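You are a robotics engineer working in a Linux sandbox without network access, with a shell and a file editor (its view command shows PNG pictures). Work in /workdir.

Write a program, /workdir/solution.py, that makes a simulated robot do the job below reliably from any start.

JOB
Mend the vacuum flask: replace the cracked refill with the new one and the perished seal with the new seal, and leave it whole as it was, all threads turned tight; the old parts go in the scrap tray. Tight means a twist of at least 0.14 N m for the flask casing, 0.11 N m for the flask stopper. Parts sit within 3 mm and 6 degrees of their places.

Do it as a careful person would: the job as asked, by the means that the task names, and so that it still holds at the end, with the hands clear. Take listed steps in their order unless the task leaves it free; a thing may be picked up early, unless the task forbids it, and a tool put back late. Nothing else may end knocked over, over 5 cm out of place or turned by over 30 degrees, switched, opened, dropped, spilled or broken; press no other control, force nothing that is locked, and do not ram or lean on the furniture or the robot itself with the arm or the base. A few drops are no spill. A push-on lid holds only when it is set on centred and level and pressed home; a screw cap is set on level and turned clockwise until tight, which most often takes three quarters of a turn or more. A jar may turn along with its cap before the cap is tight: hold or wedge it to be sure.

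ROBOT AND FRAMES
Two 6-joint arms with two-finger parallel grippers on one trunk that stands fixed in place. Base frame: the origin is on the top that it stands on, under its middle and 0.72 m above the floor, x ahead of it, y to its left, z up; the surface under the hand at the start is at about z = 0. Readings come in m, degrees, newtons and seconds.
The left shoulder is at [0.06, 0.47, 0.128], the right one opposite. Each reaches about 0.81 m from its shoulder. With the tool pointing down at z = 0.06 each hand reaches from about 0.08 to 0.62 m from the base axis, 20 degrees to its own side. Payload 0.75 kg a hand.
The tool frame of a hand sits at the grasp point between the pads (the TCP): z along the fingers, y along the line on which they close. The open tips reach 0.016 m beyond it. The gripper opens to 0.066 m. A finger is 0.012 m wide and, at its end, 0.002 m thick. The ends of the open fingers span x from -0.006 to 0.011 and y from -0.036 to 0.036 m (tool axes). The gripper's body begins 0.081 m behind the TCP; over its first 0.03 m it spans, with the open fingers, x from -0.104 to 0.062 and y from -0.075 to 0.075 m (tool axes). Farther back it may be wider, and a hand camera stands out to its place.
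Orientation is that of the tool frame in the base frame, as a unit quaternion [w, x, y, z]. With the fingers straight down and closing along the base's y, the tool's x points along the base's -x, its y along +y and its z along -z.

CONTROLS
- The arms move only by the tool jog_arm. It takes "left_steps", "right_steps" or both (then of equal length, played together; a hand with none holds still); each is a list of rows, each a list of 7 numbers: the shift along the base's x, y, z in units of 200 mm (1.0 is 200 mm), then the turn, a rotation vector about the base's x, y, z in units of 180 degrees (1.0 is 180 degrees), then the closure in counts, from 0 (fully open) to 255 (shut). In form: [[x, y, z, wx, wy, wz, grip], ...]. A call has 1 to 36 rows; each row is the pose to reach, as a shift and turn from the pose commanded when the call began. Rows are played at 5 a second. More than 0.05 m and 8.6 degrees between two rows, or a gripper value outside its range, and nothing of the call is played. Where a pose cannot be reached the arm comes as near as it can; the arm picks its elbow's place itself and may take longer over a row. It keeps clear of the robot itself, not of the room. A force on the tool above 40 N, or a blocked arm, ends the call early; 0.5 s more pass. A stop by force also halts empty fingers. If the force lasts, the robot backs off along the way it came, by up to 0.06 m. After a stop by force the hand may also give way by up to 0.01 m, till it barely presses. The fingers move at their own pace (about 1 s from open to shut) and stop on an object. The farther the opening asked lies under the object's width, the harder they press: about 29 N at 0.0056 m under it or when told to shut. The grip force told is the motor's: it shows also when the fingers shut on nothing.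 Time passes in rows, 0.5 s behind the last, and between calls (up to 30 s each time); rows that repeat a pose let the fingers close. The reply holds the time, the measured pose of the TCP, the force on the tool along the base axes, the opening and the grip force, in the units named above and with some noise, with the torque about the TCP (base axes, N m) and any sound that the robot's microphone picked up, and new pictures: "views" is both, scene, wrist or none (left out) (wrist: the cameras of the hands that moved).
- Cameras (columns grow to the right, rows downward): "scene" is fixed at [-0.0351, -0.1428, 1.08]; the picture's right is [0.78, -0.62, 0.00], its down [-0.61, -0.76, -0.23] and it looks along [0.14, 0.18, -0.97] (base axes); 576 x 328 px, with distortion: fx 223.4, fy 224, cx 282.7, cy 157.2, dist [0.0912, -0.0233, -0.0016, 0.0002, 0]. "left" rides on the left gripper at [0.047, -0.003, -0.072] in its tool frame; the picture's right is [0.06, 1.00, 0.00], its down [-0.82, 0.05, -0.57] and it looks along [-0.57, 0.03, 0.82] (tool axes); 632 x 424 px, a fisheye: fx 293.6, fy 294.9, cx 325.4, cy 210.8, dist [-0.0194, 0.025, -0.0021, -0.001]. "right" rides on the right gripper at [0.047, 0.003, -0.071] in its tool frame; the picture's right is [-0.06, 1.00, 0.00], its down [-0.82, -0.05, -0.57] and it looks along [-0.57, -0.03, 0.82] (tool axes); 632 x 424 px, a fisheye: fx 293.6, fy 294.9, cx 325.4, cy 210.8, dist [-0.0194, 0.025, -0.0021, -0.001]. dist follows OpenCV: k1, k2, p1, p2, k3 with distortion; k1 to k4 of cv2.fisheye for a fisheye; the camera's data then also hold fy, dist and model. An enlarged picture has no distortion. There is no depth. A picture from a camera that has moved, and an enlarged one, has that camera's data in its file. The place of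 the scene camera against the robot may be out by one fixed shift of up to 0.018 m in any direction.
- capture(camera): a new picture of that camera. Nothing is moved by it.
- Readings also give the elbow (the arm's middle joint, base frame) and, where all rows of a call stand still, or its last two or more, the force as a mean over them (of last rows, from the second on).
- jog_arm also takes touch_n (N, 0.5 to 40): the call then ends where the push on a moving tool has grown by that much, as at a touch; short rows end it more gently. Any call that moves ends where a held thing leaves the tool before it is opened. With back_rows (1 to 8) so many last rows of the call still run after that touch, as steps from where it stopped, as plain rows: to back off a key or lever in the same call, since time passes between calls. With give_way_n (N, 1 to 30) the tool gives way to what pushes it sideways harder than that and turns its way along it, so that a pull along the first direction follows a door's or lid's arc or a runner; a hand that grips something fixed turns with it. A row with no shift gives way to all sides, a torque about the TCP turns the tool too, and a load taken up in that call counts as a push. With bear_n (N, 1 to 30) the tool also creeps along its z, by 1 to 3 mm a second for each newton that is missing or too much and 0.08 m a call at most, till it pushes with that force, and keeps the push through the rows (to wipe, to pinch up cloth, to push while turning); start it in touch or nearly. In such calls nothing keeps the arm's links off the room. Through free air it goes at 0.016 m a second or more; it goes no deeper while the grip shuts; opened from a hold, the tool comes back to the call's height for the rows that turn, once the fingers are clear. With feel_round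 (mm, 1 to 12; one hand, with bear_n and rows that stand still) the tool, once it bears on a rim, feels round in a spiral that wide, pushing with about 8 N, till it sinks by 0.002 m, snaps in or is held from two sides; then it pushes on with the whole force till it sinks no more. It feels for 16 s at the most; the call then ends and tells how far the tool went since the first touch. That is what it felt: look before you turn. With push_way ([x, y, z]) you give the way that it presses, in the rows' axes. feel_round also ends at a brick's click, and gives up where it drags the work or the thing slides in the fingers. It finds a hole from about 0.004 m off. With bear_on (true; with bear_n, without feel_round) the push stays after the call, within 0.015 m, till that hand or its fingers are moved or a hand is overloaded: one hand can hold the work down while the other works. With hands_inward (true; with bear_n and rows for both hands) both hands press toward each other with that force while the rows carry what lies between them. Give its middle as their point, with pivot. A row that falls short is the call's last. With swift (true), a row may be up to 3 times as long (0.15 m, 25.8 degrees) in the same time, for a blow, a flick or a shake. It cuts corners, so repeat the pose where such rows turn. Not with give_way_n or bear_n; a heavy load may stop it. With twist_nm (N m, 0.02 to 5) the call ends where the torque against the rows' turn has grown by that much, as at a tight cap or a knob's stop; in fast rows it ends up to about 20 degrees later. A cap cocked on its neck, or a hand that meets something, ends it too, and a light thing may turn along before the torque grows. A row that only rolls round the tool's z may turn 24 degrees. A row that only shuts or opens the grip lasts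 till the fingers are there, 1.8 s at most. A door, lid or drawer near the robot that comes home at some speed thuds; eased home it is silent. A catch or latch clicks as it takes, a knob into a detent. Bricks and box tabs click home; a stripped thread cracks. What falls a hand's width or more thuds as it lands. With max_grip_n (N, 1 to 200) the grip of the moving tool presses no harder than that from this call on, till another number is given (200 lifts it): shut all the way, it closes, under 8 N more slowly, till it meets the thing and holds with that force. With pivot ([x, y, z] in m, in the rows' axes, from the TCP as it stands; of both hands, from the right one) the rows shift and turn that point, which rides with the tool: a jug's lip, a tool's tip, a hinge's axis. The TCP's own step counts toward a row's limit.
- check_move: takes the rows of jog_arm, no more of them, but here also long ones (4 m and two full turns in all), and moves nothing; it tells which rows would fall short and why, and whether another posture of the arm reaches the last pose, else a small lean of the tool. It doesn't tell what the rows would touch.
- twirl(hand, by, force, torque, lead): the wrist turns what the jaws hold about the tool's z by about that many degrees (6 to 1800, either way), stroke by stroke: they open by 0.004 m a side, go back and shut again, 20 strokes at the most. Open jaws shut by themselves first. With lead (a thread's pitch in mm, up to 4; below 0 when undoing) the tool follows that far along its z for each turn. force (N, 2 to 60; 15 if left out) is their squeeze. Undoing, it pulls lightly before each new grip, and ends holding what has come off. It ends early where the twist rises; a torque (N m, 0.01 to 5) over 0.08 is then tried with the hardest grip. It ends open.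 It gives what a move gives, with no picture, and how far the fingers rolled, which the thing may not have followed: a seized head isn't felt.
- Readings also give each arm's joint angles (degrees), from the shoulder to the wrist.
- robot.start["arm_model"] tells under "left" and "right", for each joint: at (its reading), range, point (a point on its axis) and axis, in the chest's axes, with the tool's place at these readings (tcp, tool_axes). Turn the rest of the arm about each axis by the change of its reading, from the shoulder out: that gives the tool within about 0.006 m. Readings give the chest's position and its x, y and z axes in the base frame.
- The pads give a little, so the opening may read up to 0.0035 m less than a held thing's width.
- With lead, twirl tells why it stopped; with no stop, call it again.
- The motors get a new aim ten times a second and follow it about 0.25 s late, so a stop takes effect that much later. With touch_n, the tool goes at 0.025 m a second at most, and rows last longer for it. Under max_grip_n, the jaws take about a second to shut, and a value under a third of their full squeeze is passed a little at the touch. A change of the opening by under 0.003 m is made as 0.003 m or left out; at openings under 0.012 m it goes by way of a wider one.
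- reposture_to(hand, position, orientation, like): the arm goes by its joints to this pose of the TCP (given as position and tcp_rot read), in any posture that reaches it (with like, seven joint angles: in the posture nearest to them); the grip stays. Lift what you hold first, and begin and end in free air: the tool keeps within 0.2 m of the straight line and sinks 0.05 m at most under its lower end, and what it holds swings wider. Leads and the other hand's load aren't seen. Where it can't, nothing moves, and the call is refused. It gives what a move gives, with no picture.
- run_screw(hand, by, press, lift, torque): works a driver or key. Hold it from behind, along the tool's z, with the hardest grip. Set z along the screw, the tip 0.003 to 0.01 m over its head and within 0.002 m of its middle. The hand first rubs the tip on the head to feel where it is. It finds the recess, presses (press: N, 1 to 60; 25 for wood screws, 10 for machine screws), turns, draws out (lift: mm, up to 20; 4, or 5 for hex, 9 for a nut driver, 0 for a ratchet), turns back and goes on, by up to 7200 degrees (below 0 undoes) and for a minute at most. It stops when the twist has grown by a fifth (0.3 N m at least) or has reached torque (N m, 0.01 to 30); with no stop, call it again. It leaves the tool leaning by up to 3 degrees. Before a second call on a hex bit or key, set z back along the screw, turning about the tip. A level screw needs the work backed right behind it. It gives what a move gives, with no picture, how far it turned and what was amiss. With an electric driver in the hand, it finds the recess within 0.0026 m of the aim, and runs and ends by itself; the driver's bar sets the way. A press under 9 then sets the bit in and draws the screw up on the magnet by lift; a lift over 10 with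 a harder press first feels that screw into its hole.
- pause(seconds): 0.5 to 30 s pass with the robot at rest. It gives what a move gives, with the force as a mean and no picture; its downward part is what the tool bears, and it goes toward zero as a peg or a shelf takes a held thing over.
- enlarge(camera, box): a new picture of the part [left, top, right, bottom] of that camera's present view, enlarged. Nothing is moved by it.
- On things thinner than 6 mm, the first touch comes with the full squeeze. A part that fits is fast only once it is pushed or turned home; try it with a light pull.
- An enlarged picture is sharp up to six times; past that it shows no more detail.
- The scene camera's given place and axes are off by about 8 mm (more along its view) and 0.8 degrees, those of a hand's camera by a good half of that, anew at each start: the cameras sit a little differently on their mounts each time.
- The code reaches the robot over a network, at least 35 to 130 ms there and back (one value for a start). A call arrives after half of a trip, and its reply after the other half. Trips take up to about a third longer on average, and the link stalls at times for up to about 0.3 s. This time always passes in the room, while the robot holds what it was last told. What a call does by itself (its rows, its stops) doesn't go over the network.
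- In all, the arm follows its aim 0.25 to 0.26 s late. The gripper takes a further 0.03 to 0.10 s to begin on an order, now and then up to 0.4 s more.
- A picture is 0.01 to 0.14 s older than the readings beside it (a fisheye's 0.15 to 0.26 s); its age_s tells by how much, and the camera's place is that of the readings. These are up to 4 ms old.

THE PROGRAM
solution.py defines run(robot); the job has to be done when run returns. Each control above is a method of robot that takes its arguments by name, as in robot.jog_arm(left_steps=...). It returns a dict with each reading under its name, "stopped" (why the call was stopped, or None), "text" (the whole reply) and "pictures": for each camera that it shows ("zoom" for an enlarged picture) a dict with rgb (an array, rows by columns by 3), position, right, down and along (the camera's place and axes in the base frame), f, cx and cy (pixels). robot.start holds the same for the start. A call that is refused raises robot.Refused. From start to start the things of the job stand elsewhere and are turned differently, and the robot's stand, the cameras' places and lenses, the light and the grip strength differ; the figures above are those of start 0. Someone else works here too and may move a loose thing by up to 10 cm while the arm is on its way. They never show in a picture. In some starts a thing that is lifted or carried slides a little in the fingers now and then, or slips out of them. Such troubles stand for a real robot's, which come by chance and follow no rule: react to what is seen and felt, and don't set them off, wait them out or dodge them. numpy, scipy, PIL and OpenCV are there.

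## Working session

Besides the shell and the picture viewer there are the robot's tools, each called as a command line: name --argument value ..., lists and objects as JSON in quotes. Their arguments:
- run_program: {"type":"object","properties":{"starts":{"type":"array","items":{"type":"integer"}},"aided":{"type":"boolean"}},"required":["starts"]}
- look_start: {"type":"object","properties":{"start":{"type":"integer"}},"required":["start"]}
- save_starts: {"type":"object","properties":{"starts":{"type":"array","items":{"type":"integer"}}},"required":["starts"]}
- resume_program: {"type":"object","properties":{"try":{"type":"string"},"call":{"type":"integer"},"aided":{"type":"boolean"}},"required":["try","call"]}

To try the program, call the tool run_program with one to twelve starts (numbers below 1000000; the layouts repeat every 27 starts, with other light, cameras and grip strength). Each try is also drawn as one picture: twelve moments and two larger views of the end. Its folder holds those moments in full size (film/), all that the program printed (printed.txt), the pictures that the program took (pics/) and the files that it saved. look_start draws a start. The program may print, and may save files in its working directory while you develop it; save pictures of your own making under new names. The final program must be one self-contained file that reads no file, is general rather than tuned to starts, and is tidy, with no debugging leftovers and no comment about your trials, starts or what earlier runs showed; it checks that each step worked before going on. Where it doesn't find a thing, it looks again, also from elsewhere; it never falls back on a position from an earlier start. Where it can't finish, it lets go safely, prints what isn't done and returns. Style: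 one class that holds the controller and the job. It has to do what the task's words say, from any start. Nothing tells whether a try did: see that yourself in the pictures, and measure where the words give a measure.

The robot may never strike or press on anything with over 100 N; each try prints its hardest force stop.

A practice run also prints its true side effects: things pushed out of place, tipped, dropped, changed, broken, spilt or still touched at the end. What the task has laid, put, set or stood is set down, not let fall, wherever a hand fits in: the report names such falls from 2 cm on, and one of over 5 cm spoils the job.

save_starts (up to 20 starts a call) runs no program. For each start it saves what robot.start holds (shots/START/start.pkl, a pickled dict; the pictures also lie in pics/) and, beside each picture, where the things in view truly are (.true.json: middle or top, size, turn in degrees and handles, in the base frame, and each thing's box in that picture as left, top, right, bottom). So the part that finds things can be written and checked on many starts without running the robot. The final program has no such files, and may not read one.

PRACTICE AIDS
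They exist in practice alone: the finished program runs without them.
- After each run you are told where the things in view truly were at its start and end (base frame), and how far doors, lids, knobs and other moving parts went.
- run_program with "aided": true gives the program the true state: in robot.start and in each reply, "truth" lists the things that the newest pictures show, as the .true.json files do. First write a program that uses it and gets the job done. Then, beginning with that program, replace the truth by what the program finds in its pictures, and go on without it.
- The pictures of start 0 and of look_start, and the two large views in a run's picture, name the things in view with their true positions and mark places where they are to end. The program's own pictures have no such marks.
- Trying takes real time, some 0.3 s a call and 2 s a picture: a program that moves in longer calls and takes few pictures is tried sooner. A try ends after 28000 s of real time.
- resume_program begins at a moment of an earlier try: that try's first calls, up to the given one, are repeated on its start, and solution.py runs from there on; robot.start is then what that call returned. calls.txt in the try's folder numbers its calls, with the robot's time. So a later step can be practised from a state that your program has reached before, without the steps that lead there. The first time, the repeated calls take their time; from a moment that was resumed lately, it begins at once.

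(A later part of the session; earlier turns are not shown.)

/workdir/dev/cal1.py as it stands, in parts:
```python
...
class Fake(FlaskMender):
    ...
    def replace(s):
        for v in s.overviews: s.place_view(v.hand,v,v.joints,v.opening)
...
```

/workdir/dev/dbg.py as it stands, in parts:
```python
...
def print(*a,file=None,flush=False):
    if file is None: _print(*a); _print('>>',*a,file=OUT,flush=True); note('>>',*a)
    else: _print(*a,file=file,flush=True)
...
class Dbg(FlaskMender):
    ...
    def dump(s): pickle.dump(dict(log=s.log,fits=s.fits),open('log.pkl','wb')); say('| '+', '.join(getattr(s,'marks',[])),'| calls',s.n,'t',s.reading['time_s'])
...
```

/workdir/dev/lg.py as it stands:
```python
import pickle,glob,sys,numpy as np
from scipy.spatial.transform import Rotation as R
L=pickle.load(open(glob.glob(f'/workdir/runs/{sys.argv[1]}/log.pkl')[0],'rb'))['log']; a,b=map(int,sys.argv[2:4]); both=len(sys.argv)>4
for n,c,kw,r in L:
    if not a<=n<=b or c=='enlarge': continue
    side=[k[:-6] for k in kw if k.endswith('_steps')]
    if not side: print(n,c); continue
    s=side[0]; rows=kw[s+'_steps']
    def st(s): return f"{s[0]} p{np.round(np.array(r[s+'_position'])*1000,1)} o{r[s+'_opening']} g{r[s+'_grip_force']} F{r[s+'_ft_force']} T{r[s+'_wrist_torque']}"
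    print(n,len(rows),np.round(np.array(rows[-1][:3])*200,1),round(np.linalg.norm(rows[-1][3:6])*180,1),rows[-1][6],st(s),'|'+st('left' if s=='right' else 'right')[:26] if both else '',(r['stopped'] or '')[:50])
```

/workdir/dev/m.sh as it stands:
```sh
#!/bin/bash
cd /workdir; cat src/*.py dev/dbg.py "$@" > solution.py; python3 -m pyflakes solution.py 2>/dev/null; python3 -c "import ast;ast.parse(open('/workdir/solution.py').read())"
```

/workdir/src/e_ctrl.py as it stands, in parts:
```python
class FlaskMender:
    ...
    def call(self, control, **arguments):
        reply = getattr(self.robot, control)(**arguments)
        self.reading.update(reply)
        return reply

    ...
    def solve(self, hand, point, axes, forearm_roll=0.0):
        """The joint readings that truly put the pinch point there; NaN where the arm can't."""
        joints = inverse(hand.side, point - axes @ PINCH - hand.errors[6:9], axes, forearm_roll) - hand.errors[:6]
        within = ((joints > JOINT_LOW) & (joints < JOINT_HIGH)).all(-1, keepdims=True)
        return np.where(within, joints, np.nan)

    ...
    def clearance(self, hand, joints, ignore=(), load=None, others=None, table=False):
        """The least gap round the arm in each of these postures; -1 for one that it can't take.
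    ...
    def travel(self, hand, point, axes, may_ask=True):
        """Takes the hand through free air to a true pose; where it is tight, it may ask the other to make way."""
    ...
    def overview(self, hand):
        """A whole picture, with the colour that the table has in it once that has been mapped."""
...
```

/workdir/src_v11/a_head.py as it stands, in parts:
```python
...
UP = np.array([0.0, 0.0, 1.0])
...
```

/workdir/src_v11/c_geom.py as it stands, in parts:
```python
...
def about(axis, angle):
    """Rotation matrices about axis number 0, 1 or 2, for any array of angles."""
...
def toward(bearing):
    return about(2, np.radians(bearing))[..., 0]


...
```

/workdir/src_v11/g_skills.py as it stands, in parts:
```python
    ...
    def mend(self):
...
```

View /workdir/runs/079_start458/film.png

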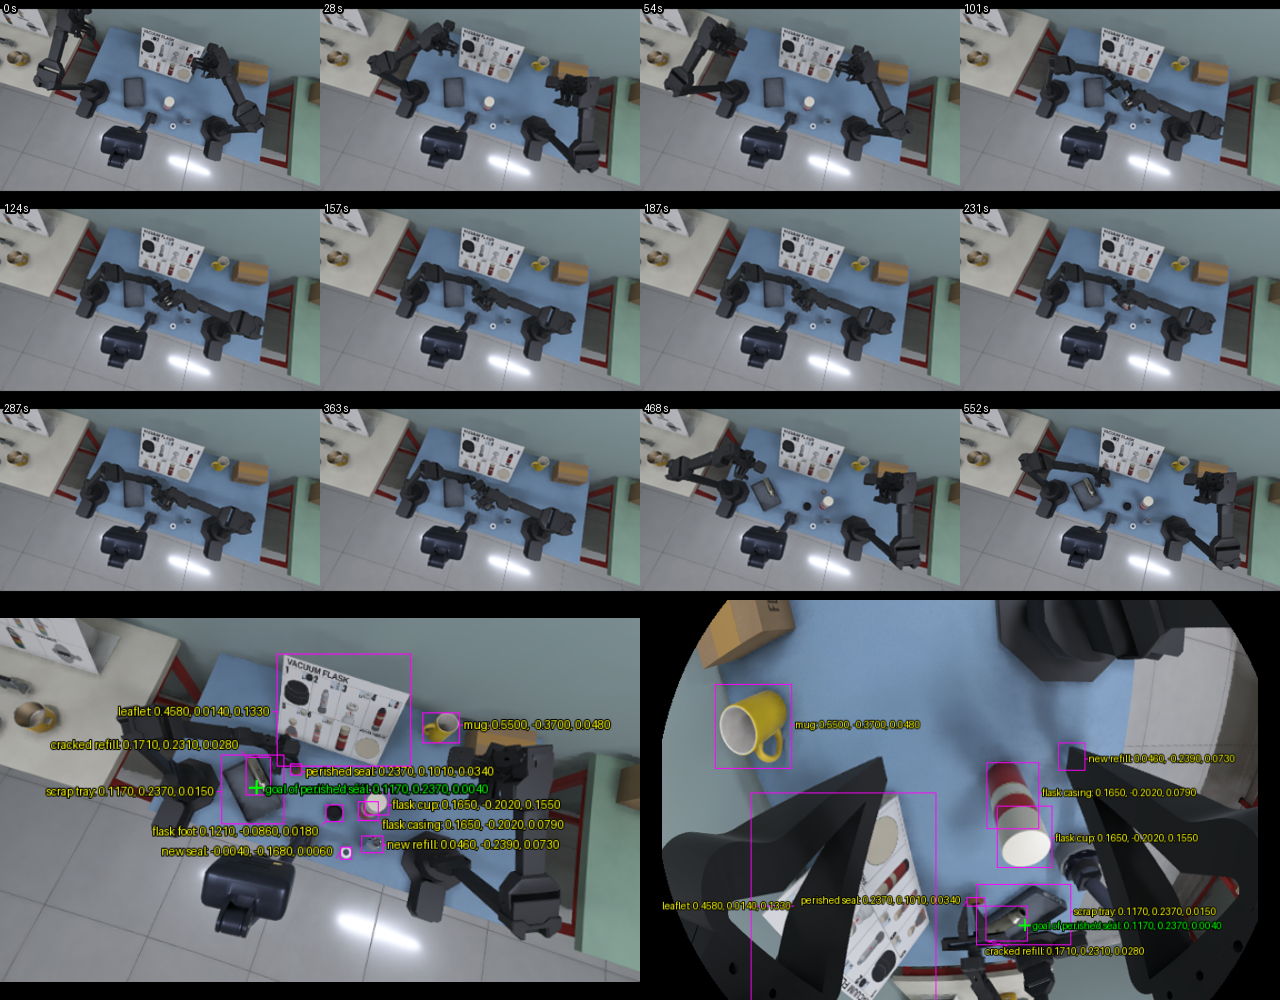

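```bash
cd /workdir; grep -n "tray\|peak" runs/079_start458/more.txt | grep -v File | cut -c1-200 | head -20; sed -n 92,106p runs/079_start458/more.txt | cut -c1-200; python3 dev/lg.py 079_start458 380 404 | cut -c1-190; cat src/d_map.py
```

```text
1:   peak flask [ 115. -115.    0.] 0.26
2:   peak flask [392.5 -42.5   0. ] 0.09
3:   peak flask [155.  557.5   0. ] 0.09
4:   peak new seal [ -10. -165.    0.] 0.42
5:   peak new seal [355.  217.5   0. ] 0.08
6:   peak new seal [  10. -265.    0.] 0.06
7:   peak new refill [  40.  -237.5    0. ] 0.24
8:   peak new refill [ 142.5 -212.5    0. ] 0.13
9:   peak new refill [190.  547.5   0. ] 0.12
89:   [318] tray merit 0.38 err [-2.5  4.5] 2.0
100:   ~~ [327] scrap tray moved [0.15, 0.188, 0.015] [0.101, 0.246, 0.015] tilt 0
103:   [360] tray merit 0.31 err [-4.5 -3. ] 2.0
104:   peak cracked refill [167.5 235.    0. ] 0.19
124:    self.lay_in_tray(SEAL_LINES, 90)
127:    if any(self.lower_in_tray(self.plan_tray(aside * self.tray_side, turn, lean + self.load_dip(hand)))
132:    if any(self.lower_in_tray(self.plan_tray(aside * self.tray_side, turn, lean + self.load_dip(hand)))
153:   [384] at play < nudge < glide < settle < lower_in_tray < <genexpr> < lay_in_tray < scrap_old_seal
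171:    self.lay_in_tray(SEAL_LINES, 90)
174:    if any(self.lower_in_tray(self.plan_tray(aside * self.tray_side, turn, lean + self.load_dip(hand)))
179:    if any(self.lower_in_tray(self.plan_tray(aside * self.tray_side, turn, lean + self.load_dip(hand)))
   T new refill [0.046, -0.239, 0.073] yaw -75.0 tilt 0 [0.0, 0.145]
   T new seal [-0.004, -0.168, 0.006] yaw -165.0 tilt 0 [0.0, 0.012]
   T flask casing [0.165, -0.202, 0.079] yaw -24.0 tilt 0 [0.0, 0.158]
   T flask cup [0.165, -0.202, 0.155] yaw -24.0 tilt 0 [0.131, 0.179]
   T cracked refill [0.12, -0.089, 0.085] yaw -39.0 tilt 1 [0.012, 0.158]
   T perished seal [0.271, -0.179, 0.006] yaw -126.0 tilt 0 [0.0, 0.012]
   [318] route right gap 11 to [ 220. -400.  320.]
   [324] load l sees REFILL 0.89 0.79 off [ 2.1 -1.9 -1.2] tilt [-0.3  1.1] was [0.  0.2]
   ~~ [327] scrap tray moved [0.15, 0.188, 0.015] [0.101, 0.246, 0.015] tilt 0
[334] pushed True off [-0.6  1.4 36.8] l p=[140.8 213.1  46.1] z=[7.9 3.9] F=[-0.3, -0.5, -0.1] T=[-0.16, 0.01, -0.03] o=0.0458 gf=19.3
[343] pushed True off [-0.2  0.5 16.2] l p=[141.2 212.2  25.5] z=[8.3 3.5] F=[0.8, 0.2, -0.2] T=[-0.18, 0.01, 0.01] o=0.0458 gf=19.1
   [360] tray merit 0.31 err [-4.5 -3. ] 2.0
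   peak cracked refill [167.5 235.    0. ] 0.19
== saved scrap_old_refill at call 360 t=468.9
   T flask foot [0.121, -0.086, 0.018] yaw -38.0 tilt 0 [0.0, 0.036]
380 3 [-0.4 -0.2 28.2] 0.5 255 l p[ 286.2 -166.8   31.2] o0.0126 g11.6 F[1.0, -4.9, -3.5] T[0.03, 0.0, -0.03]  
381 1 [-2.1 -4.6 16.5] 1.9 255 l p[ 286.4 -169.8   46.4] o0.0126 g11.6 F[1.1, -3.7, -2.4] T[-0.03, 0.01, 0.01]  
382 35 [-144.5  402.3   22.6] 31.1 255 l p[143.2 226.5 101. ] o0.0123 g15.6 F[-1.4, 0.5, 1.9] T[0.1, -0.03, 0.12]  
383 3 [  0.5   7.1 -46.9] 3.3 255 l p[145.7 228.   66.4] o0.0126 g16.4 F[0.4, 4.3, 19.3] T[0.14, -0.27, 0.15]  
384 1 [ -3.4   5.6 -12.7] 2.2 255 l p[145.8 226.   64.7] o0.0112 g16.6 F[0.3, 2.5, 5.1] T[-0.02, 0.09, -0.08]  stopped in row 1 (left hand): the force on the too
385 pause
386 2 [0. 0. 0.] 0.0 0 r p[ 229.4 -397.   343.1] o0.0661 g0.0 F[-0.1, -0.2, 0.5] T[-0.02, -0.04, -0.03]  
387 2 [0. 0. 0.] 0.0 0 r p[ 229.4 -397.   343.1] o0.0661 g0.0 F[-0.7, -0.4, 0.0] T[-0.01, -0.03, -0.04]  
388 13 [-3.8  6.6  4.1] 2.2 255 l p[140.8 231.2  72.2] o0.0112 g17.2 F[0.2, 0.1, 2.3] T[0.09, -0.04, 0.11]  
389 1 [  2.9   2.4 -18.1] 0.8 255 l p[146.  227.   66.6] o0.0109 g16.3 F[-2.6, 10.3, 29.7] T[0.17, 0.39, 0.0]  
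390 1 [ -3.7   6.6 -12.9] 3.2 255 l p[147.4 226.   66.9] o0.0109 g16.5 F[1.4, -0.6, 0.2] T[-0.03, 0.03, -0.1]  stopped in row 1 (left hand): the force on the too
391 pause
392 2 [0. 0. 0.] 0.0 0 r p[ 229.4 -397.   343.1] o0.0661 g0.0 F[-0.2, 0.5, 0.0] T[0.0, -0.01, 0.01]  
393 2 [0. 0. 0.] 0.0 0 r p[ 229.4 -397.1  343.1] o0.0661 g0.1 F[-0.2, -0.3, -1.2] T[0.01, 0.0, 0.03]  
394 7 [-5.3  6.4  2.1] 2.7 255 l p[142.  231.8  70.6] o0.0109 g17.0 F[-1.0, 0.0, 2.2] T[0.05, 0.02, 0.06]  
395 1 [  0.5   1.4 -16.5] 0.8 255 l p[145.6 227.1  64.1] o0.0109 g16.8 F[-2.9, 8.6, 24.7] T[0.22, 0.01, 0.19]  
396 1 [ -3.3   6.5 -10.4] 2.1 255 l p[145.6 226.5  64.5] o0.0109 g16.6 F[-0.8, 1.2, 4.8] T[-0.02, 0.07, -0.1]  stopped in row 1 (left hand): the force on the too
397 pause
398 2 [0. 0. 0.] 0.0 0 r p[ 229.4 -397.1  343.1] o0.0661 g0.0 F[-0.8, -0.3, 0.5] T[-0.01, 0.02, 0.0]  
399 2 [0. 0. 0.] 0.0 0 r p[ 229.4 -397.1  343.1] o0.0661 g0.0 F[0.3, 0.5, -0.1] T[0.0, 0.01, 0.01]  
400 13 [-3.5  5.9  4.4] 2.2 255 l p[142.5 230.9  70.2] o0.0109 g16.7 F[-0.4, -0.2, 1.8] T[0.08, -0.03, 0.11]  
401 1 [  0.    2.3 -16.1] 0.7 255 l p[145.5 228.7  63.5] o0.0109 g16.4 F[-1.8, 7.1, 18.8] T[0.13, -0.02, 0.15]  
402 1 [-3.2  4.9 -9.8] 1.8 255 l p[145.5 227.2  63. ] o0.0109 g15.9 F[0.5, 11.5, 36.4] T[0.17, -0.02, 0.1]  
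403 1 [-3.   6.  -8.9] 2.1 255 l p[146.  227.   63.4] o0.0109 g16.7 F[0.8, 3.1, 5.5] T[-0.07, 0.1, -0.03]  stopped in row 1 (left hand): the force on the too
404 pause


# ---- Maps of the table ----

NEARBY = grid(*[np.arange(-64, 65) * MAP_CELL] * 2)


def map_points(height=0.0):
    return grid(*(MAP_CORNER[i] + MAP_CELL * np.arange(MAP_SHAPE[i]) for i in (0, 1)), height)


def on_map(values, points):
    cells = np.rint(np.nan_to_num(points[..., :2] - MAP_CORNER) / MAP_CELL).astype(int)
    cells = np.clip(cells, 0, np.array(MAP_SHAPE) - 1)
    return values[cells[..., 0], cells[..., 1]]


def ring_kernel(inner, outer):
    steps = np.arange(-int(outer / MAP_CELL) - 1, int(outer / MAP_CELL) + 2) * MAP_CELL
    radius = np.hypot(steps, steps[:, None])
    weights = np.clip(np.minimum(radius - inner if inner else 1, outer - radius) / MAP_CELL + 0.5, 0, 1)
    return (weights / weights.sum()).astype(np.float32)


def ring_mean(values, inner, outer):
    return cv2.filter2D(values.astype(np.float32), -1, ring_kernel(inner, outer))


def usual_colour(views, points):
    colours = [sample(view.rgb, project(view, points[None]))[0, in_sight(view, points)] for view in views]
    return np.median(np.vstack(colours), 0)


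def tone(view, name):
    """One quality of each pixel, judged against the colour of the table."""
    relative = np.log((cv2.GaussianBlur(view.rgb.astype(np.float32), (0, 0), 0.7) + 4) / (view.table_colour + 4))
    light = relative.mean(-1)
    if name == "not table":
        return 1 - tone(view, "table")
    if name == "table":
        red, green, blue = np.moveaxis(cv2.GaussianBlur(relative - light[..., None], (0, 0), 1.5), -1, 0)
        alike = (blue - red > -0.12) & (np.abs(green) < 0.07) & (light > -0.75) & (light < 0.35)
        return cv2.erode(alike.astype(np.float32), np.ones((3, 3)))
    return {"light": np.clip(light, -1, 0), "pale": np.clip(2 * relative[..., 0], 0, 1),
            "warm": np.clip(relative[..., 0] - relative[..., 2], 0, 1),
            "brown": np.clip(2 * (relative[..., 0] - relative[..., 2] - 0.45), 0, 1),
            "red": np.clip(2 * (relative[..., 0] - relative[..., 1] - 0.5), 0, 1)}[name].astype(np.float32)


def from_above(view, name, height):
    """A tone of the view laid out on the map at some height, and where the view shows that well."""
    points = map_points(height)
    seen = unit(view.eye - points)[..., 2] > (0.25 if name == "red" or height > 0.15 else 0.48)
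    seen[seen] = in_sight(view, points[seen])
    return sample(tone(view, name), project(view, points)) * seen, seen


def merged(views, name, height):
    """The mean of a tone on the map over several views; zero where none of them shows it."""
    layers, seen = np.swapaxes([from_above(view, name, height) for view in views], 0, 1)
    return (layers.sum(0) / (seen.sum(0) + 0.3)).astype(np.float32)


def likeness(views, shape):
    """For each place on the map, how much the views agree that such a part stands there."""
    votes, counts = np.zeros((2, len(shape.marks)) + MAP_SHAPE)
    for view in views:
        layers = {key: from_above(view, *key) for key in {mark[:2] for mark in shape.marks}}
        for k, (name, height, *rings) in enumerate(shape.marks):
            values, seen = layers[name, height]
            shown = [ring_mean(seen, *ring) for ring in rings]
            more, less = (ring_mean(values, *ring) / (share + 1e-6) for ring, share in zip(rings, shown))
            usable = np.minimum(*shown) > 0.6
            votes[k] += usable * np.clip(more - less, -0.1, 0.6)
            counts[k] += usable
    return (votes / (counts + 2)).min(0)


def peaks(values, count):
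    """The places of the highest few hills on a map, the highest first."""
    values, points = values.copy(), map_points()
    for _ in range(count):
        cell = np.unravel_index(values.argmax(), MAP_SHAPE)
        yield points[cell], values[cell]
        values[np.linalg.norm(points - points[cell], axis=-1) < 0.05] = -1


def gap_to_rectangle(points, bearing, size):
    """The distance of points in plan from the edge of a rectangle about the origin; below zero inside it."""
    local = np.abs(points @ about(2, np.radians(bearing)))[..., :2] - np.asarray(size) / 2
    return np.linalg.norm(np.maximum(local, 0), axis=-1) + np.minimum(local.max(-1), 0)


def gap_to_tray(tray, points):
    return gap_to_rectangle(points - tray.place, tray.bearing, TRAY_SIZE)


def rectangles(values, size, bearings):
    """For each bearing and place, how much higher the values are within a rectangle than just round it."""
    merits = []
    for bearing in bearings:
        gap = gap_to_rectangle(NEARBY, bearing, size)
        inside, outside = gap < 0, (gap > 0.003) & (gap < 0.02)
        kernel = inside / inside.sum() - outside / outside.sum()
        merits.append(cv2.filter2D(values, -1, kernel.astype(np.float32)))
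    return np.array(merits)


def find_tray(views, allowed):
    """The rectangle of the tray's size whose rim is dark against the table round it and its own floor."""
    light, best = merged(views, "light", TRAY_RIM - 0.004), Record(merit=-1)
    for bearing in range(-90, 90, 3):
        gap, local = gap_to_rectangle(NEARBY, bearing, TRAY_SIZE), NEARBY @ about(2, np.radians(bearing))
        sides = np.argmax(np.concatenate([local[..., :2], -local[..., :2]], -1) - np.tile(TRAY_SIZE / 2, 2), -1)
        rim, outside, inside = np.abs(gap + 0.003) < 0.004, np.abs(gap - 0.014) < 0.007, np.abs(gap + 0.025) < 0.008
        contrasts = []
        for side in range(4):
            zones = [zone & (sides == side) for zone in (rim, outside, inside)]
            kernel = sum(weight * zone / zone.sum() for weight, zone in zip((-1, 0.6, 0.4), zones))
            contrasts.append(cv2.filter2D(light, -1, kernel.astype(np.float32)))
        merit = (np.mean(contrasts, 0) + np.min(contrasts, 0)) / 2 * allowed
        if merit.max() > best.merit:
            best = Record(place=next(peaks(merit, 1))[0], bearing=bearing, merit=merit.max())
    return best
```

```bash
cd /workdir; grep -n "saved" runs/079_start458/more.txt; cat > dev/t_458.py <<'E'
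UNTIL='scrap_old_seal'
MAXTROUBLE=0
def main(s):
    s.load('079_start458','pull_old_seal'); s.n=318
    orig=s.lower_in_tray
    def lower(plan):
        hand, load = s.holder, s.holder.load
        axis = plan.axes @ load.axis
        middle = plan.spot + UP * (load.shape.height / 2 * abs(axis[2]) + load.shape.radius * np.hypot(*axis[:2]))
        point = middle - axis * load.shape.height / 2 - plan.axes @ load.base
        for h in (0.06,0.1):
            s.travel(hand, point + h * UP, plan.axes); s.overview(hand); s.call('capture',camera='scene')
        return orig(plan)
    s.lower_in_tray=lower
    s.mend()
E
dev/m.sh dev/t_458.py
```

```text
10:== saved look_around at call 40 t=60.6
22:== saved grip_flask at call 69 t=118.9
59:== saved unscrew_casing at call 218 t=291.5
69:== saved park_casing at call 248 t=325.2
90:== saved pull_old_seal at call 318 t=411.0
105:== saved scrap_old_refill at call 360 t=468.9
```

resume_program --try "079_start458" --call 318 --aided true

```text
start 458: the program ran to its end; ended at 425 s after 7 calls; force stops 0; side effects: vac refill old was dropped, not set down; picture: runs/080_start458/film.png
truly, at the start (base frame, m): flask foot middle [0.12, -0.087, 0.018], turned -41.0 degrees; new refill middle [0.046, -0.239, 0.073], turned -75.0 degrees; new seal middle [-0.004, -0.168, 0.006], turned -165.0 degrees; flask casing middle [0.12, -0.087, 0.103], turned -41.0 degrees; flask cup middle [0.12, -0.087, 0.179], turned -41.0 degrees; scrap tray top [0.15, 0.188, 0.004], turned -68.0 degrees; leaflet middle [0.458, 0.014, 0.133], turned -92.0 degrees; mug middle [0.55, -0.37, 0.048], turned 110.0 degrees
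truly, at the end (base frame, m): flask foot middle [0.119, -0.085, 0.018], turned -38.0 degrees; new refill middle [0.046, -0.239, 0.073], turned -75.0 degrees; new seal middle [-0.004, -0.168, 0.006], turned -165.0 degrees; flask casing middle [0.165, -0.204, 0.079], turned -27.0 degrees; flask cup middle [0.165, -0.204, 0.155], turned -27.0 degrees; cracked refill middle [0.241, -0.207, 0.023], turned 41.0 degrees; perished seal middle [0.293, -0.187, 0.006], turned -122.0 degrees; scrap tray top [0.15, 0.188, 0.004], turned -68.0 degrees; leaflet middle [0.458, 0.014, 0.133], turned -92.0 degrees; scrap tray middle [0.15, 0.188, 0.015], turned -68.0 degrees; mug middle [0.55, -0.37, 0.048], turned 110.0 degrees
scrap_old_refill: stopped in row 5 (left hand): the held thing left the tool; the commanded pose is now the measured one
```

```bash
cd /workdir; cut -c1-200 runs/080_start458/more.txt | grep -v "File\|^ *[~^]" | head -30; python3 dev/lg.py 080_start458 318 330 | cut -c1-200;  python3 dev/lg.py 079_start458 318 330 | cut -c1-200
```

```text
   [318] route right gap 11 to [ 220. -400.  320.]
   [324] load l sees REFILL 0.87 0.79 off [ 2.1 -1.9 -1.2] tilt [-0.3  1.3] was [-0.   0.4]
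   !! [325] jog_arm ['stopped in row 5 (left hand): the held thing left the tool; the commanded pose is now the measured one']
>> scrap_old_refill: stopped in row 5 (left hand): the held thing left the tool; the commanded pose is now the measured one
Traceback (most recent call last):
RuntimeError: stopped in row 5 (left hand): the held thing left the tool; the commanded pose is now the measured one

   [325] at play < follow < travel < travel < lower < <genexpr> < lay_in_tray < scrap_old_refill
[325]  l p=[ 165.6 -114.1  186.8] z=[-16.9 -54.7] F=[0.3, -0.5, 0.0] T=[0.03, -0.02, 0.01] o=0.0109 gf=0.1
[325]  r p=[ 224.3 -394.2  328.1] z=[-2.9 -0.6] F=[0.5, 0.4, 0.1] T=[0.02, 0.03, 0.06] o=0.0661 gf=0.1
   T flask foot [0.119, -0.085, 0.018] yaw -38.0 tilt 0 [0.0, 0.036]
   T new refill [0.046, -0.239, 0.073] yaw -75.0 tilt 0 [0.0, 0.145]
   T new seal [-0.004, -0.168, 0.006] yaw -165.0 tilt 0 [0.0, 0.012]
   T flask casing [0.165, -0.204, 0.079] yaw -27.0 tilt 0 [0.0, 0.158]
   T flask cup [0.165, -0.204, 0.155] yaw -27.0 tilt 0 [0.131, 0.179]
   T cracked refill [0.241, -0.207, 0.023] yaw 41.0 tilt 90 [-0.004, 0.05]
   T perished seal [0.271, -0.179, 0.006] yaw -126.0 tilt 0 [0.0, 0.012]
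|  | calls 325 t 425.1
319 20 [ -58.8 -227.9  279.8] 132.8 0 r p[ 231.1 -395.5  339.9] o0.0661 g0.1 F[0.1, -0.1, -2.9] T[0.1, -0.1, -0.01]  
320 4 [-0.5  1.9 20. ] 0.6 255 l p[133.3 -78.   99.1] o0.0465 g19.0 F[2.2, -4.3, 0.2] T[-0.17, 0.13, -0.03]  
321 5 [ 0.5 -0.4 33.1] 2.0 255 l p[132.6 -77.3 123.9] o0.0465 g19.4 F[0.8, -2.0, -4.6] T[0.08, -0.11, 0.06]  
322 4 [ 1.8 -1.6 25.5] 1.5 255 l p[133.4 -79.5 150.5] o0.0465 g19.4 F[1.4, -0.3, -4.8] T[-0.05, 0.07, -0.02]  
323 pause
325 18 [110.  120.2   1.4] 82.7 255 l p[185.1 -95.4 201.5] o0.0109 g0.1 F[0.3, -0.5, 0.0] T[0.03, -0.02, 0.01]  stopped in row 5 (left hand): the held thing left 
318 2 [0. 0. 0.] 0.0 0 r p[ 284.4 -174.5   53.6] o0.0661 g0.0 F[0.4, 0.2, -2.9] T[0.14, -0.05, 0.0]  
319 20 [ -58.8 -227.9  279.8] 132.8 0 r p[ 230.3 -395.   339.4] o0.0661 g0.0 F[0.2, 0.7, -2.4] T[0.06, -0.11, 0.02]  
320 3 [-0.5  2.1 19.7] 0.6 255 l p[133.  -78.2  99.1] o0.0465 g19.4 F[2.5, -4.5, 0.1] T[-0.14, 0.18, -0.01]  
321 6 [ 1.8 -1.3 34. ] 1.8 255 l p[132.9 -77.  124.6] o0.0465 g19.1 F[0.4, -2.3, -4.2] T[0.09, -0.11, 0.08]  
322 4 [ 0.9 -0.9 23.6] 1.4 255 l p[134.1 -79.6 148.7] o0.0465 g19.1 F[-0.2, -1.9, -3.7] T[0.06, -0.01, 0.16]  
323 pause
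325 10 [85.6 17.2 -4.2] 57.2 255 l p[222.3 -61.6 148.7] o0.0476 g19.8 F[1.9, -4.7, -2.9] T[-0.08, 0.05, -0.07]  
326 reposture_to
327 13 [-94.6 194.6 -17.4] 52.0 255 l p[132.2 203.6  94.7] o0.0458 g17.8 F[1.5, -4.9, -0.4] T[-0.13, -0.08, -0.05]  
328 2 [  2.4   2.9 -27.5] 1.4 255 l p[134.4 206.7  73.7] o0.0458 g20.0 F[0.6, -1.5, 5.0] T[0.17, -0.09, -0.08]  
329 1 [-1. -0. -3.] 1.1 255 l p[134.4 206.7  71.4] o0.0458 g19.4 F[0.7, -2.8, 4.4] T[0.2, -0.23, -0.21]  
330 1 [-0.5  0.  -3. ] 0.4 255 l p[133.4 206.4  68.3] o0.0458 g19.2 F[0.7, -2.2, 6.2] T[0.03, -0.15, -0.12]  
```

```bash
cd /workdir; sed -i 's/MAXTROUBLE=0/MAXTROUBLE=2/' dev/t_458.py; dev/m.sh dev/t_458.py
```

```text
(no output)
```

resume_program --try "079_start458" --call 318 --aided true

```text
start 458: the program ran to its end; ended at 610 s after 138 calls; force stops 0; side effects: none; picture: runs/081_start458/film.png
truly, at the start (base frame, m): flask foot middle [0.12, -0.087, 0.018], turned -41.0 degrees; new refill middle [0.046, -0.239, 0.073], turned -75.0 degrees; new seal middle [-0.004, -0.168, 0.006], turned -165.0 degrees; flask casing middle [0.12, -0.087, 0.103], turned -41.0 degrees; flask cup middle [0.12, -0.087, 0.179], turned -41.0 degrees; scrap tray top [0.15, 0.188, 0.004], turned -68.0 degrees; leaflet middle [0.458, 0.014, 0.133], turned -92.0 degrees; mug middle [0.55, -0.37, 0.048], turned 110.0 degrees
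truly, at the end (base frame, m): flask foot middle [0.117, -0.082, 0.018], turned -38.0 degrees; new refill middle [0.046, -0.239, 0.073], turned -75.0 degrees; new seal middle [-0.004, -0.168, 0.006], turned -165.0 degrees; flask casing middle [0.164, -0.205, 0.079], turned -28.0 degrees; flask cup middle [0.164, -0.205, 0.155], turned -28.0 degrees; cracked refill middle [0.14, 0.212, 0.027], turned -66.0 degrees; perished seal middle [0.269, -0.179, 0.006], turned -125.0 degrees; scrap tray top [0.15, 0.188, 0.004], turned -68.0 degrees; scrap tray middle [0.15, 0.188, 0.015], turned -68.0 degrees
scrap_old_refill: stopped in row 5 (left hand): the held thing left the tool; the commanded pose is now the measured one
The cracked refill has left the left hand.
Looking for the cracked refill.
```

```bash
cd /workdir; cut -c1-200 runs/081_start458/out.txt; ls runs/081_start458 runs/081_start458/pics | tr '\n' ' '; cat mont.py
```

```text
   !! [325] jog_arm ['stopped in row 5 (left hand): the held thing left the tool; the commanded pose is now the measured one']
>> scrap_old_refill: stopped in row 5 (left hand): the held thing left the tool; the commanded pose is now the measured one
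   [325] at play < follow < travel < travel < lower < <genexpr> < lay_in_tray < scrap_old_refill
>> The cracked refill has left the left hand.
>> Looking for the cracked refill.
   peak cracked refill [260. -65.   0.] 0.14
   [344] fallen [(np.float64(0.56), [225.0, -169.0, 24.0], -57)]
   [344] route right gap -3 to [ 234.3 -183.3  116.5]
   [347] fallen [(np.float64(0.81), [217.0, -184.0, 24.0], -56)]
   [357] fallen [(np.float64(0.77), [217.0, -185.0, 24.0], -56)]
   [366] route right gap 4 to [179.3   1.4 113.2]
   [393] fit l REFILL 0.62 off [-6.2  6.9  1.8] tilt [ 0.3 -0.4]
Traceback (most recent call last):
  File "solution.py", line 2163, in run
    try: main(s)
         ~~~~^^^
  File "solution.py", line 2204, in main
    s.mend()
    ~~~~~~^^
  File "solution.py", line 2026, in mend
    if self.attempt(step):
       ~~~~~~~~~~~~^^^^^^
  File "solution.py", line 2155, in attempt
    if r: s.save(step.__name__); s.tr('flask','refill','seal',out=note)
          ~~~~~~^^^^^^^^^^^^^^^
  File "solution.py", line 2137, in save
    pickle.dump(d,open(f'state_{name}.pkl','wb')); note(f'== saved {name} at call {s.n} t={s.reading["time_s"]}'); s.marks=getattr(s,'marks',[])+[f'{name[:14]} {s.n}']
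    ~~~~~~~~~~~^^^^^^^^^^^^^^^^^^^^^^^^^^^^^^^^^^
AttributeError: Can't get local object 'main.<locals>.lower'

|  | calls 456 t 610.3
runs/081_start458: calls.txt film film.png fit324.jpg fit372.jpg fit393.jpg fit399.jpg log.pkl more.txt out.txt pics printed.txt snap338.jpg snap341.jpg snap344.jpg snap417.jpg snap421.jpg snap447.jpg snap450.jpg snap453.jpg snap456.jpg solution.py state_scrap_old_refill.pkl  runs/081_start458/pics: 362_zoom.json 362_zoom.png 377_right.json 377_right.png 380_right.json 380_right.png 384_right.json 384_right.png 387_zoom.json 387_zoom.png 397_zoom.json 397_zoom.png 413_zoom.json 413_zoom.png 436_zoom.json 436_zoom.png 442_zoom.json 442_zoom.png 461_left.json 461_left.png 462_scene.json 462_scene.png 465_left.json 465_left.png 466_scene.json 466_scene.png 491_left.json 491_left.png 495_left.json 495_left.png 498_left.json 498_left.png 501_left.json 501_left.png import sys, cv2, numpy as np
def mont(paths, cols, out, scale=1.0, labels=None):
    ims=[cv2.imread(p) if isinstance(p,str) else p for p in paths]
    h=max(i.shape[0] for i in ims); w=max(i.shape[1] for i in ims)
    rows=(len(ims)+cols-1)//cols
    M=np.zeros((rows*h,cols*w,3),np.uint8)
    for k,i in enumerate(ims):
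        i=i.copy()
        lab=labels[k] if labels else (paths[k][-28:] if isinstance(paths[k],str) else str(k))
        cv2.putText(i,str(lab),(4,14),0,0.45,(0,255,255),1)
        M[(k//cols)*h:(k//cols)*h+i.shape[0],(k%cols)*w:(k%cols)*w+i.shape[1]]=i
    if scale!=1: M=cv2.resize(M,None,fx=scale,fy=scale,interpolation=cv2.INTER_AREA)
    cv2.imwrite(out,M)
if __name__=='__main__':
    mont(sys.argv[3:],int(sys.argv[2]),sys.argv[1])
def plot(panels,out,W=1300,H=130):
    cols=[(0,0,0),(0,0,255),(0,160,0),(255,0,0),(200,0,200),(0,160,200)]; ims=[]
    for title,series in panels:
        im=np.full((H,W,3),255,np.uint8); lo=min(np.min(s) for s in series); hi=max(np.max(s) for s in series)+1e-9
        y0=int(H-8-(0-lo)/(hi-lo)*(H-16)); cv2.line(im,(0,y0),(W,y0),(200,200,200),1)
        for s,c in zip(series,cols):
            pts=np.stack([np.linspace(60,W-5,len(s)),H-8-(np.array(s)-lo)/(hi-lo)*(H-16)],1).astype(np.int32)
            cv2.polylines(im,[pts],False,c,1,cv2.LINE_AA)
            for p in pts: cv2.circle(im,tuple(map(int,p)),2,c,-1)
        for t,y in((f'{hi:.2f}',12),(title,H//2),(f'{lo:.2f}',H-4)): cv2.putText(im,t,(2,y),0,0.4,(0,0,0),1)
        im[-1]=0; ims.append(im)
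    cv2.imwrite(out,np.vstack(ims))
```

```bash
cd /workdir; cd runs/081_start458; python3 ../../mont.py ../../v/m.png 2 snap417.jpg snap421.jpg pics/462_scene.png snap447.jpg
```

```text
(no output)
```

View /workdir/v/m.png

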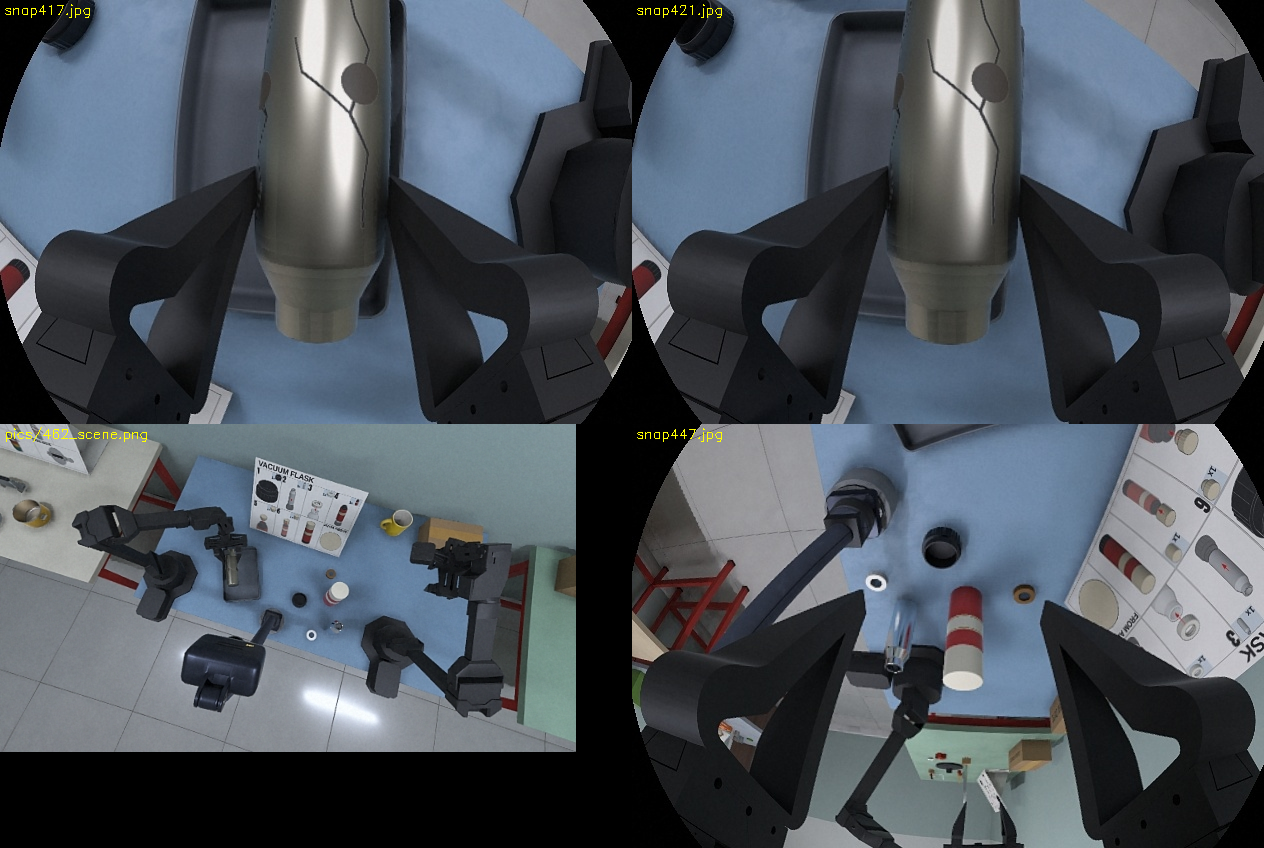

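```bash
cd /workdir; grep "saved pull_old_seal" runs/079_start45[679]/more.txt runs/079_start46[1346]/more.txt; cat > dev/t_tray.py <<'E'
UNTIL='scrap_old_seal'
MAXTROUBLE=2
RUN,N='079_start456',0
class Dbg2(Dbg):
    def lower_in_tray(s,plan):
        hand, load = s.holder, s.holder.load
        rng=np.random.default_rng(s.n)
        for k in range(7):
            off=toward(rng.uniform(0,360))*rng.uniform(0.04,0.1)*(k>0); turn=rng.uniform(-25,25)*(k>0)
            axes=about(2,np.radians(turn))@plan.axes; axis = axes @ load.axis
            middle = plan.spot+off + UP * (load.shape.height / 2 * abs(axis[2]) + load.shape.radius * np.hypot(*axis[:2]))
            point = middle - axis * load.shape.height / 2 - axes @ load.base + 0.06*UP
            if s.clearance(hand,s.solve(hand,point,axes),load=load)<0.015: continue
            s.travel(hand, point, axes); s.overview(hand); s.fits[-1].update(name='hover',believed=(s.tray.place+off,s.tray.bearing+turn),tray=(s.tray.place,s.tray.bearing),k=k,load=load.thing.name)
        return super().lower_in_tray(plan)
Dbg=Dbg2
def main(s):
    s.load(RUN,'pull_old_seal'); s.n=N
    s.mend()
E
```

```text
runs/079_start456/more.txt:== saved pull_old_seal at call 324 t=411.0
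runs/079_start457/more.txt:== saved pull_old_seal at call 358 t=450.5
runs/079_start459/more.txt:== saved pull_old_seal at call 313 t=425.1
runs/079_start461/more.txt:== saved pull_old_seal at call 401 t=508.1
runs/079_start463/more.txt:== saved pull_old_seal at call 321 t=433.0
runs/079_start464/more.txt:== saved pull_old_seal at call 379 t=493.5
runs/079_start466/more.txt:== saved pull_old_seal at call 292 t=396.1
```

```bash
cd /workdir; sed -i "s/^RUN,N=.*/RUN,N='079_start456',324/" dev/t_tray.py; sed -i "s/load=load.thing.name)/held=load.thing.name)/" dev/t_tray.py; dev/m.sh dev/t_tray.py
```

```text
(no output)
```

resume_program --try "079_start456" --call 324 --aided true

```text
start 456: the program ran to its end; ended at 599 s after 130 calls; force stops 0; side effects: none; picture: runs/082_start456/film.png
truly, at the start (base frame, m): flask foot middle [0.119, 0.019, 0.018], turned 73.0 degrees; new refill middle [0.2, 0.045, 0.073], turned 100.0 degrees; new seal middle [0.039, 0.2, 0.006], turned 68.0 degrees; flask casing middle [0.119, 0.019, 0.103], turned 73.0 degrees; flask cup middle [0.119, 0.019, 0.179], turned 73.0 degrees; scrap tray top [0.139, -0.221, 0.004], turned 127.0 degrees; scrap tray middle [0.139, -0.221, 0.015], turned 127.0 degrees
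truly, at the end (base frame, m): flask foot middle [0.262, 0.157, 0.018], turned 134.0 degrees; new refill middle [0.2, 0.045, 0.073], turned 100.0 degrees; new seal middle [0.039, 0.2, 0.006], turned 68.0 degrees; flask casing middle [0.189, 0.252, 0.079], turned 134.0 degrees; flask cup middle [0.189, 0.252, 0.155], turned 134.0 degrees; cracked refill middle [0.126, -0.198, 0.028], turned -55.0 degrees; perished seal middle [0.156, -0.242, 0.01], turned -39.0 degrees; scrap tray top [0.139, -0.22, 0.004], turned 127.0 degrees; scrap tray middle [0.139, -0.22, 0.015], turned 127.0 degrees; leaflet middle [-0.182, -0.144, 0.133], turned 94.0 degrees
```

```bash
cd /workdir; sed -i "s/^RUN,N=.*/RUN,N='079_start463',321/" dev/t_tray.py; dev/m.sh dev/t_tray.py
```

```text
(no output)
```

resume_program --try "079_start463" --call 321 --aided true

```text
start 463: the program ran to its end; ended at 666 s after 172 calls; force stops 0; side effects: none; picture: runs/083_start463/film.png
truly, at the start (base frame, m): flask foot middle [0.182, -0.051, 0.018], turned -148.0 degrees; new refill middle [0.051, -0.205, 0.073], turned 9.0 degrees; new seal middle [0.023, -0.279, 0.006], turned -79.0 degrees; flask casing middle [0.182, -0.051, 0.103], turned -148.0 degrees; flask cup middle [0.182, -0.051, 0.179], turned -148.0 degrees; scrap tray top [0.089, 0.186, 0.004], turned -82.0 degrees; leaflet middle [0.339, 0.221, 0.133], turned -92.0 degrees; mug middle [0.55, -0.27, 0.048], turned 110.0 degrees
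truly, at the end (base frame, m): flask foot middle [0.226, -0.177, 0.018], turned 176.0 degrees; new refill middle [0.051, -0.205, 0.073], turned 9.0 degrees; new seal middle [0.023, -0.279, 0.006], turned -79.0 degrees; flask casing middle [0.271, -0.278, 0.079], turned 101.0 degrees; flask cup middle [0.271, -0.278, 0.155], turned 101.0 degrees; cracked refill middle [0.097, 0.159, 0.028], turned 99.0 degrees; perished seal middle [0.088, 0.222, 0.01], turned 44.0 degrees; scrap tray top [0.09, 0.185, 0.004], turned -82.0 degrees; leaflet middle [0.339, 0.221, 0.133], turned -92.0 degrees; scrap tray middle [0.09, 0.185, 0.015], turned -82.0 degrees; carton of flask cups middle [0.54, -0.5, 0.045], turned -85.0 degrees
```

```bash
cd /workdir; sed -i "s/^RUN,N=.*/RUN,N='079_start459',313/" dev/t_tray.py; dev/m.sh dev/t_tray.py
```

```text
(no output)
```

resume_program --try "079_start459" --call 313 --aided true

```text
start 459: the program ran to its end; ended at 614 s after 130 calls; force stops 0; side effects: none; picture: runs/084_start459/film.png
truly, at the start (base frame, m): flask foot middle [0.109, -0.063, 0.018], turned -128.0 degrees; new refill middle [0.13, -0.18, 0.073], turned 154.0 degrees; new seal middle [-0.007, -0.247, 0.006], turned 104.0 degrees; flask casing middle [0.109, -0.063, 0.103], turned -128.0 degrees; flask cup middle [0.109, -0.063, 0.179], turned -128.0 degrees; scrap tray top [0.128, 0.215, 0.004], turned -118.0 degrees; mug middle [0.55, -0.37, 0.048], turned 110.0 degrees
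truly, at the end (base frame, m): flask foot middle [0.108, -0.063, 0.018], turned -123.0 degrees; new refill middle [0.13, -0.18, 0.073], turned 154.0 degrees; new seal middle [-0.007, -0.247, 0.006], turned 104.0 degrees; flask casing middle [0.01, -0.14, 0.079], turned -103.0 degrees; flask cup middle [0.01, -0.14, 0.155], turned -103.0 degrees; cracked refill middle [0.122, 0.205, 0.028], turned 62.0 degrees; perished seal middle [0.143, 0.254, 0.01], turned 27.0 degrees; scrap tray top [0.128, 0.214, 0.004], turned -118.0 degrees; scrap tray middle [0.128, 0.214, 0.015], turned -118.0 degrees; leaflet middle [0.479, 0.143, 0.133], turned -79.0 degrees
```

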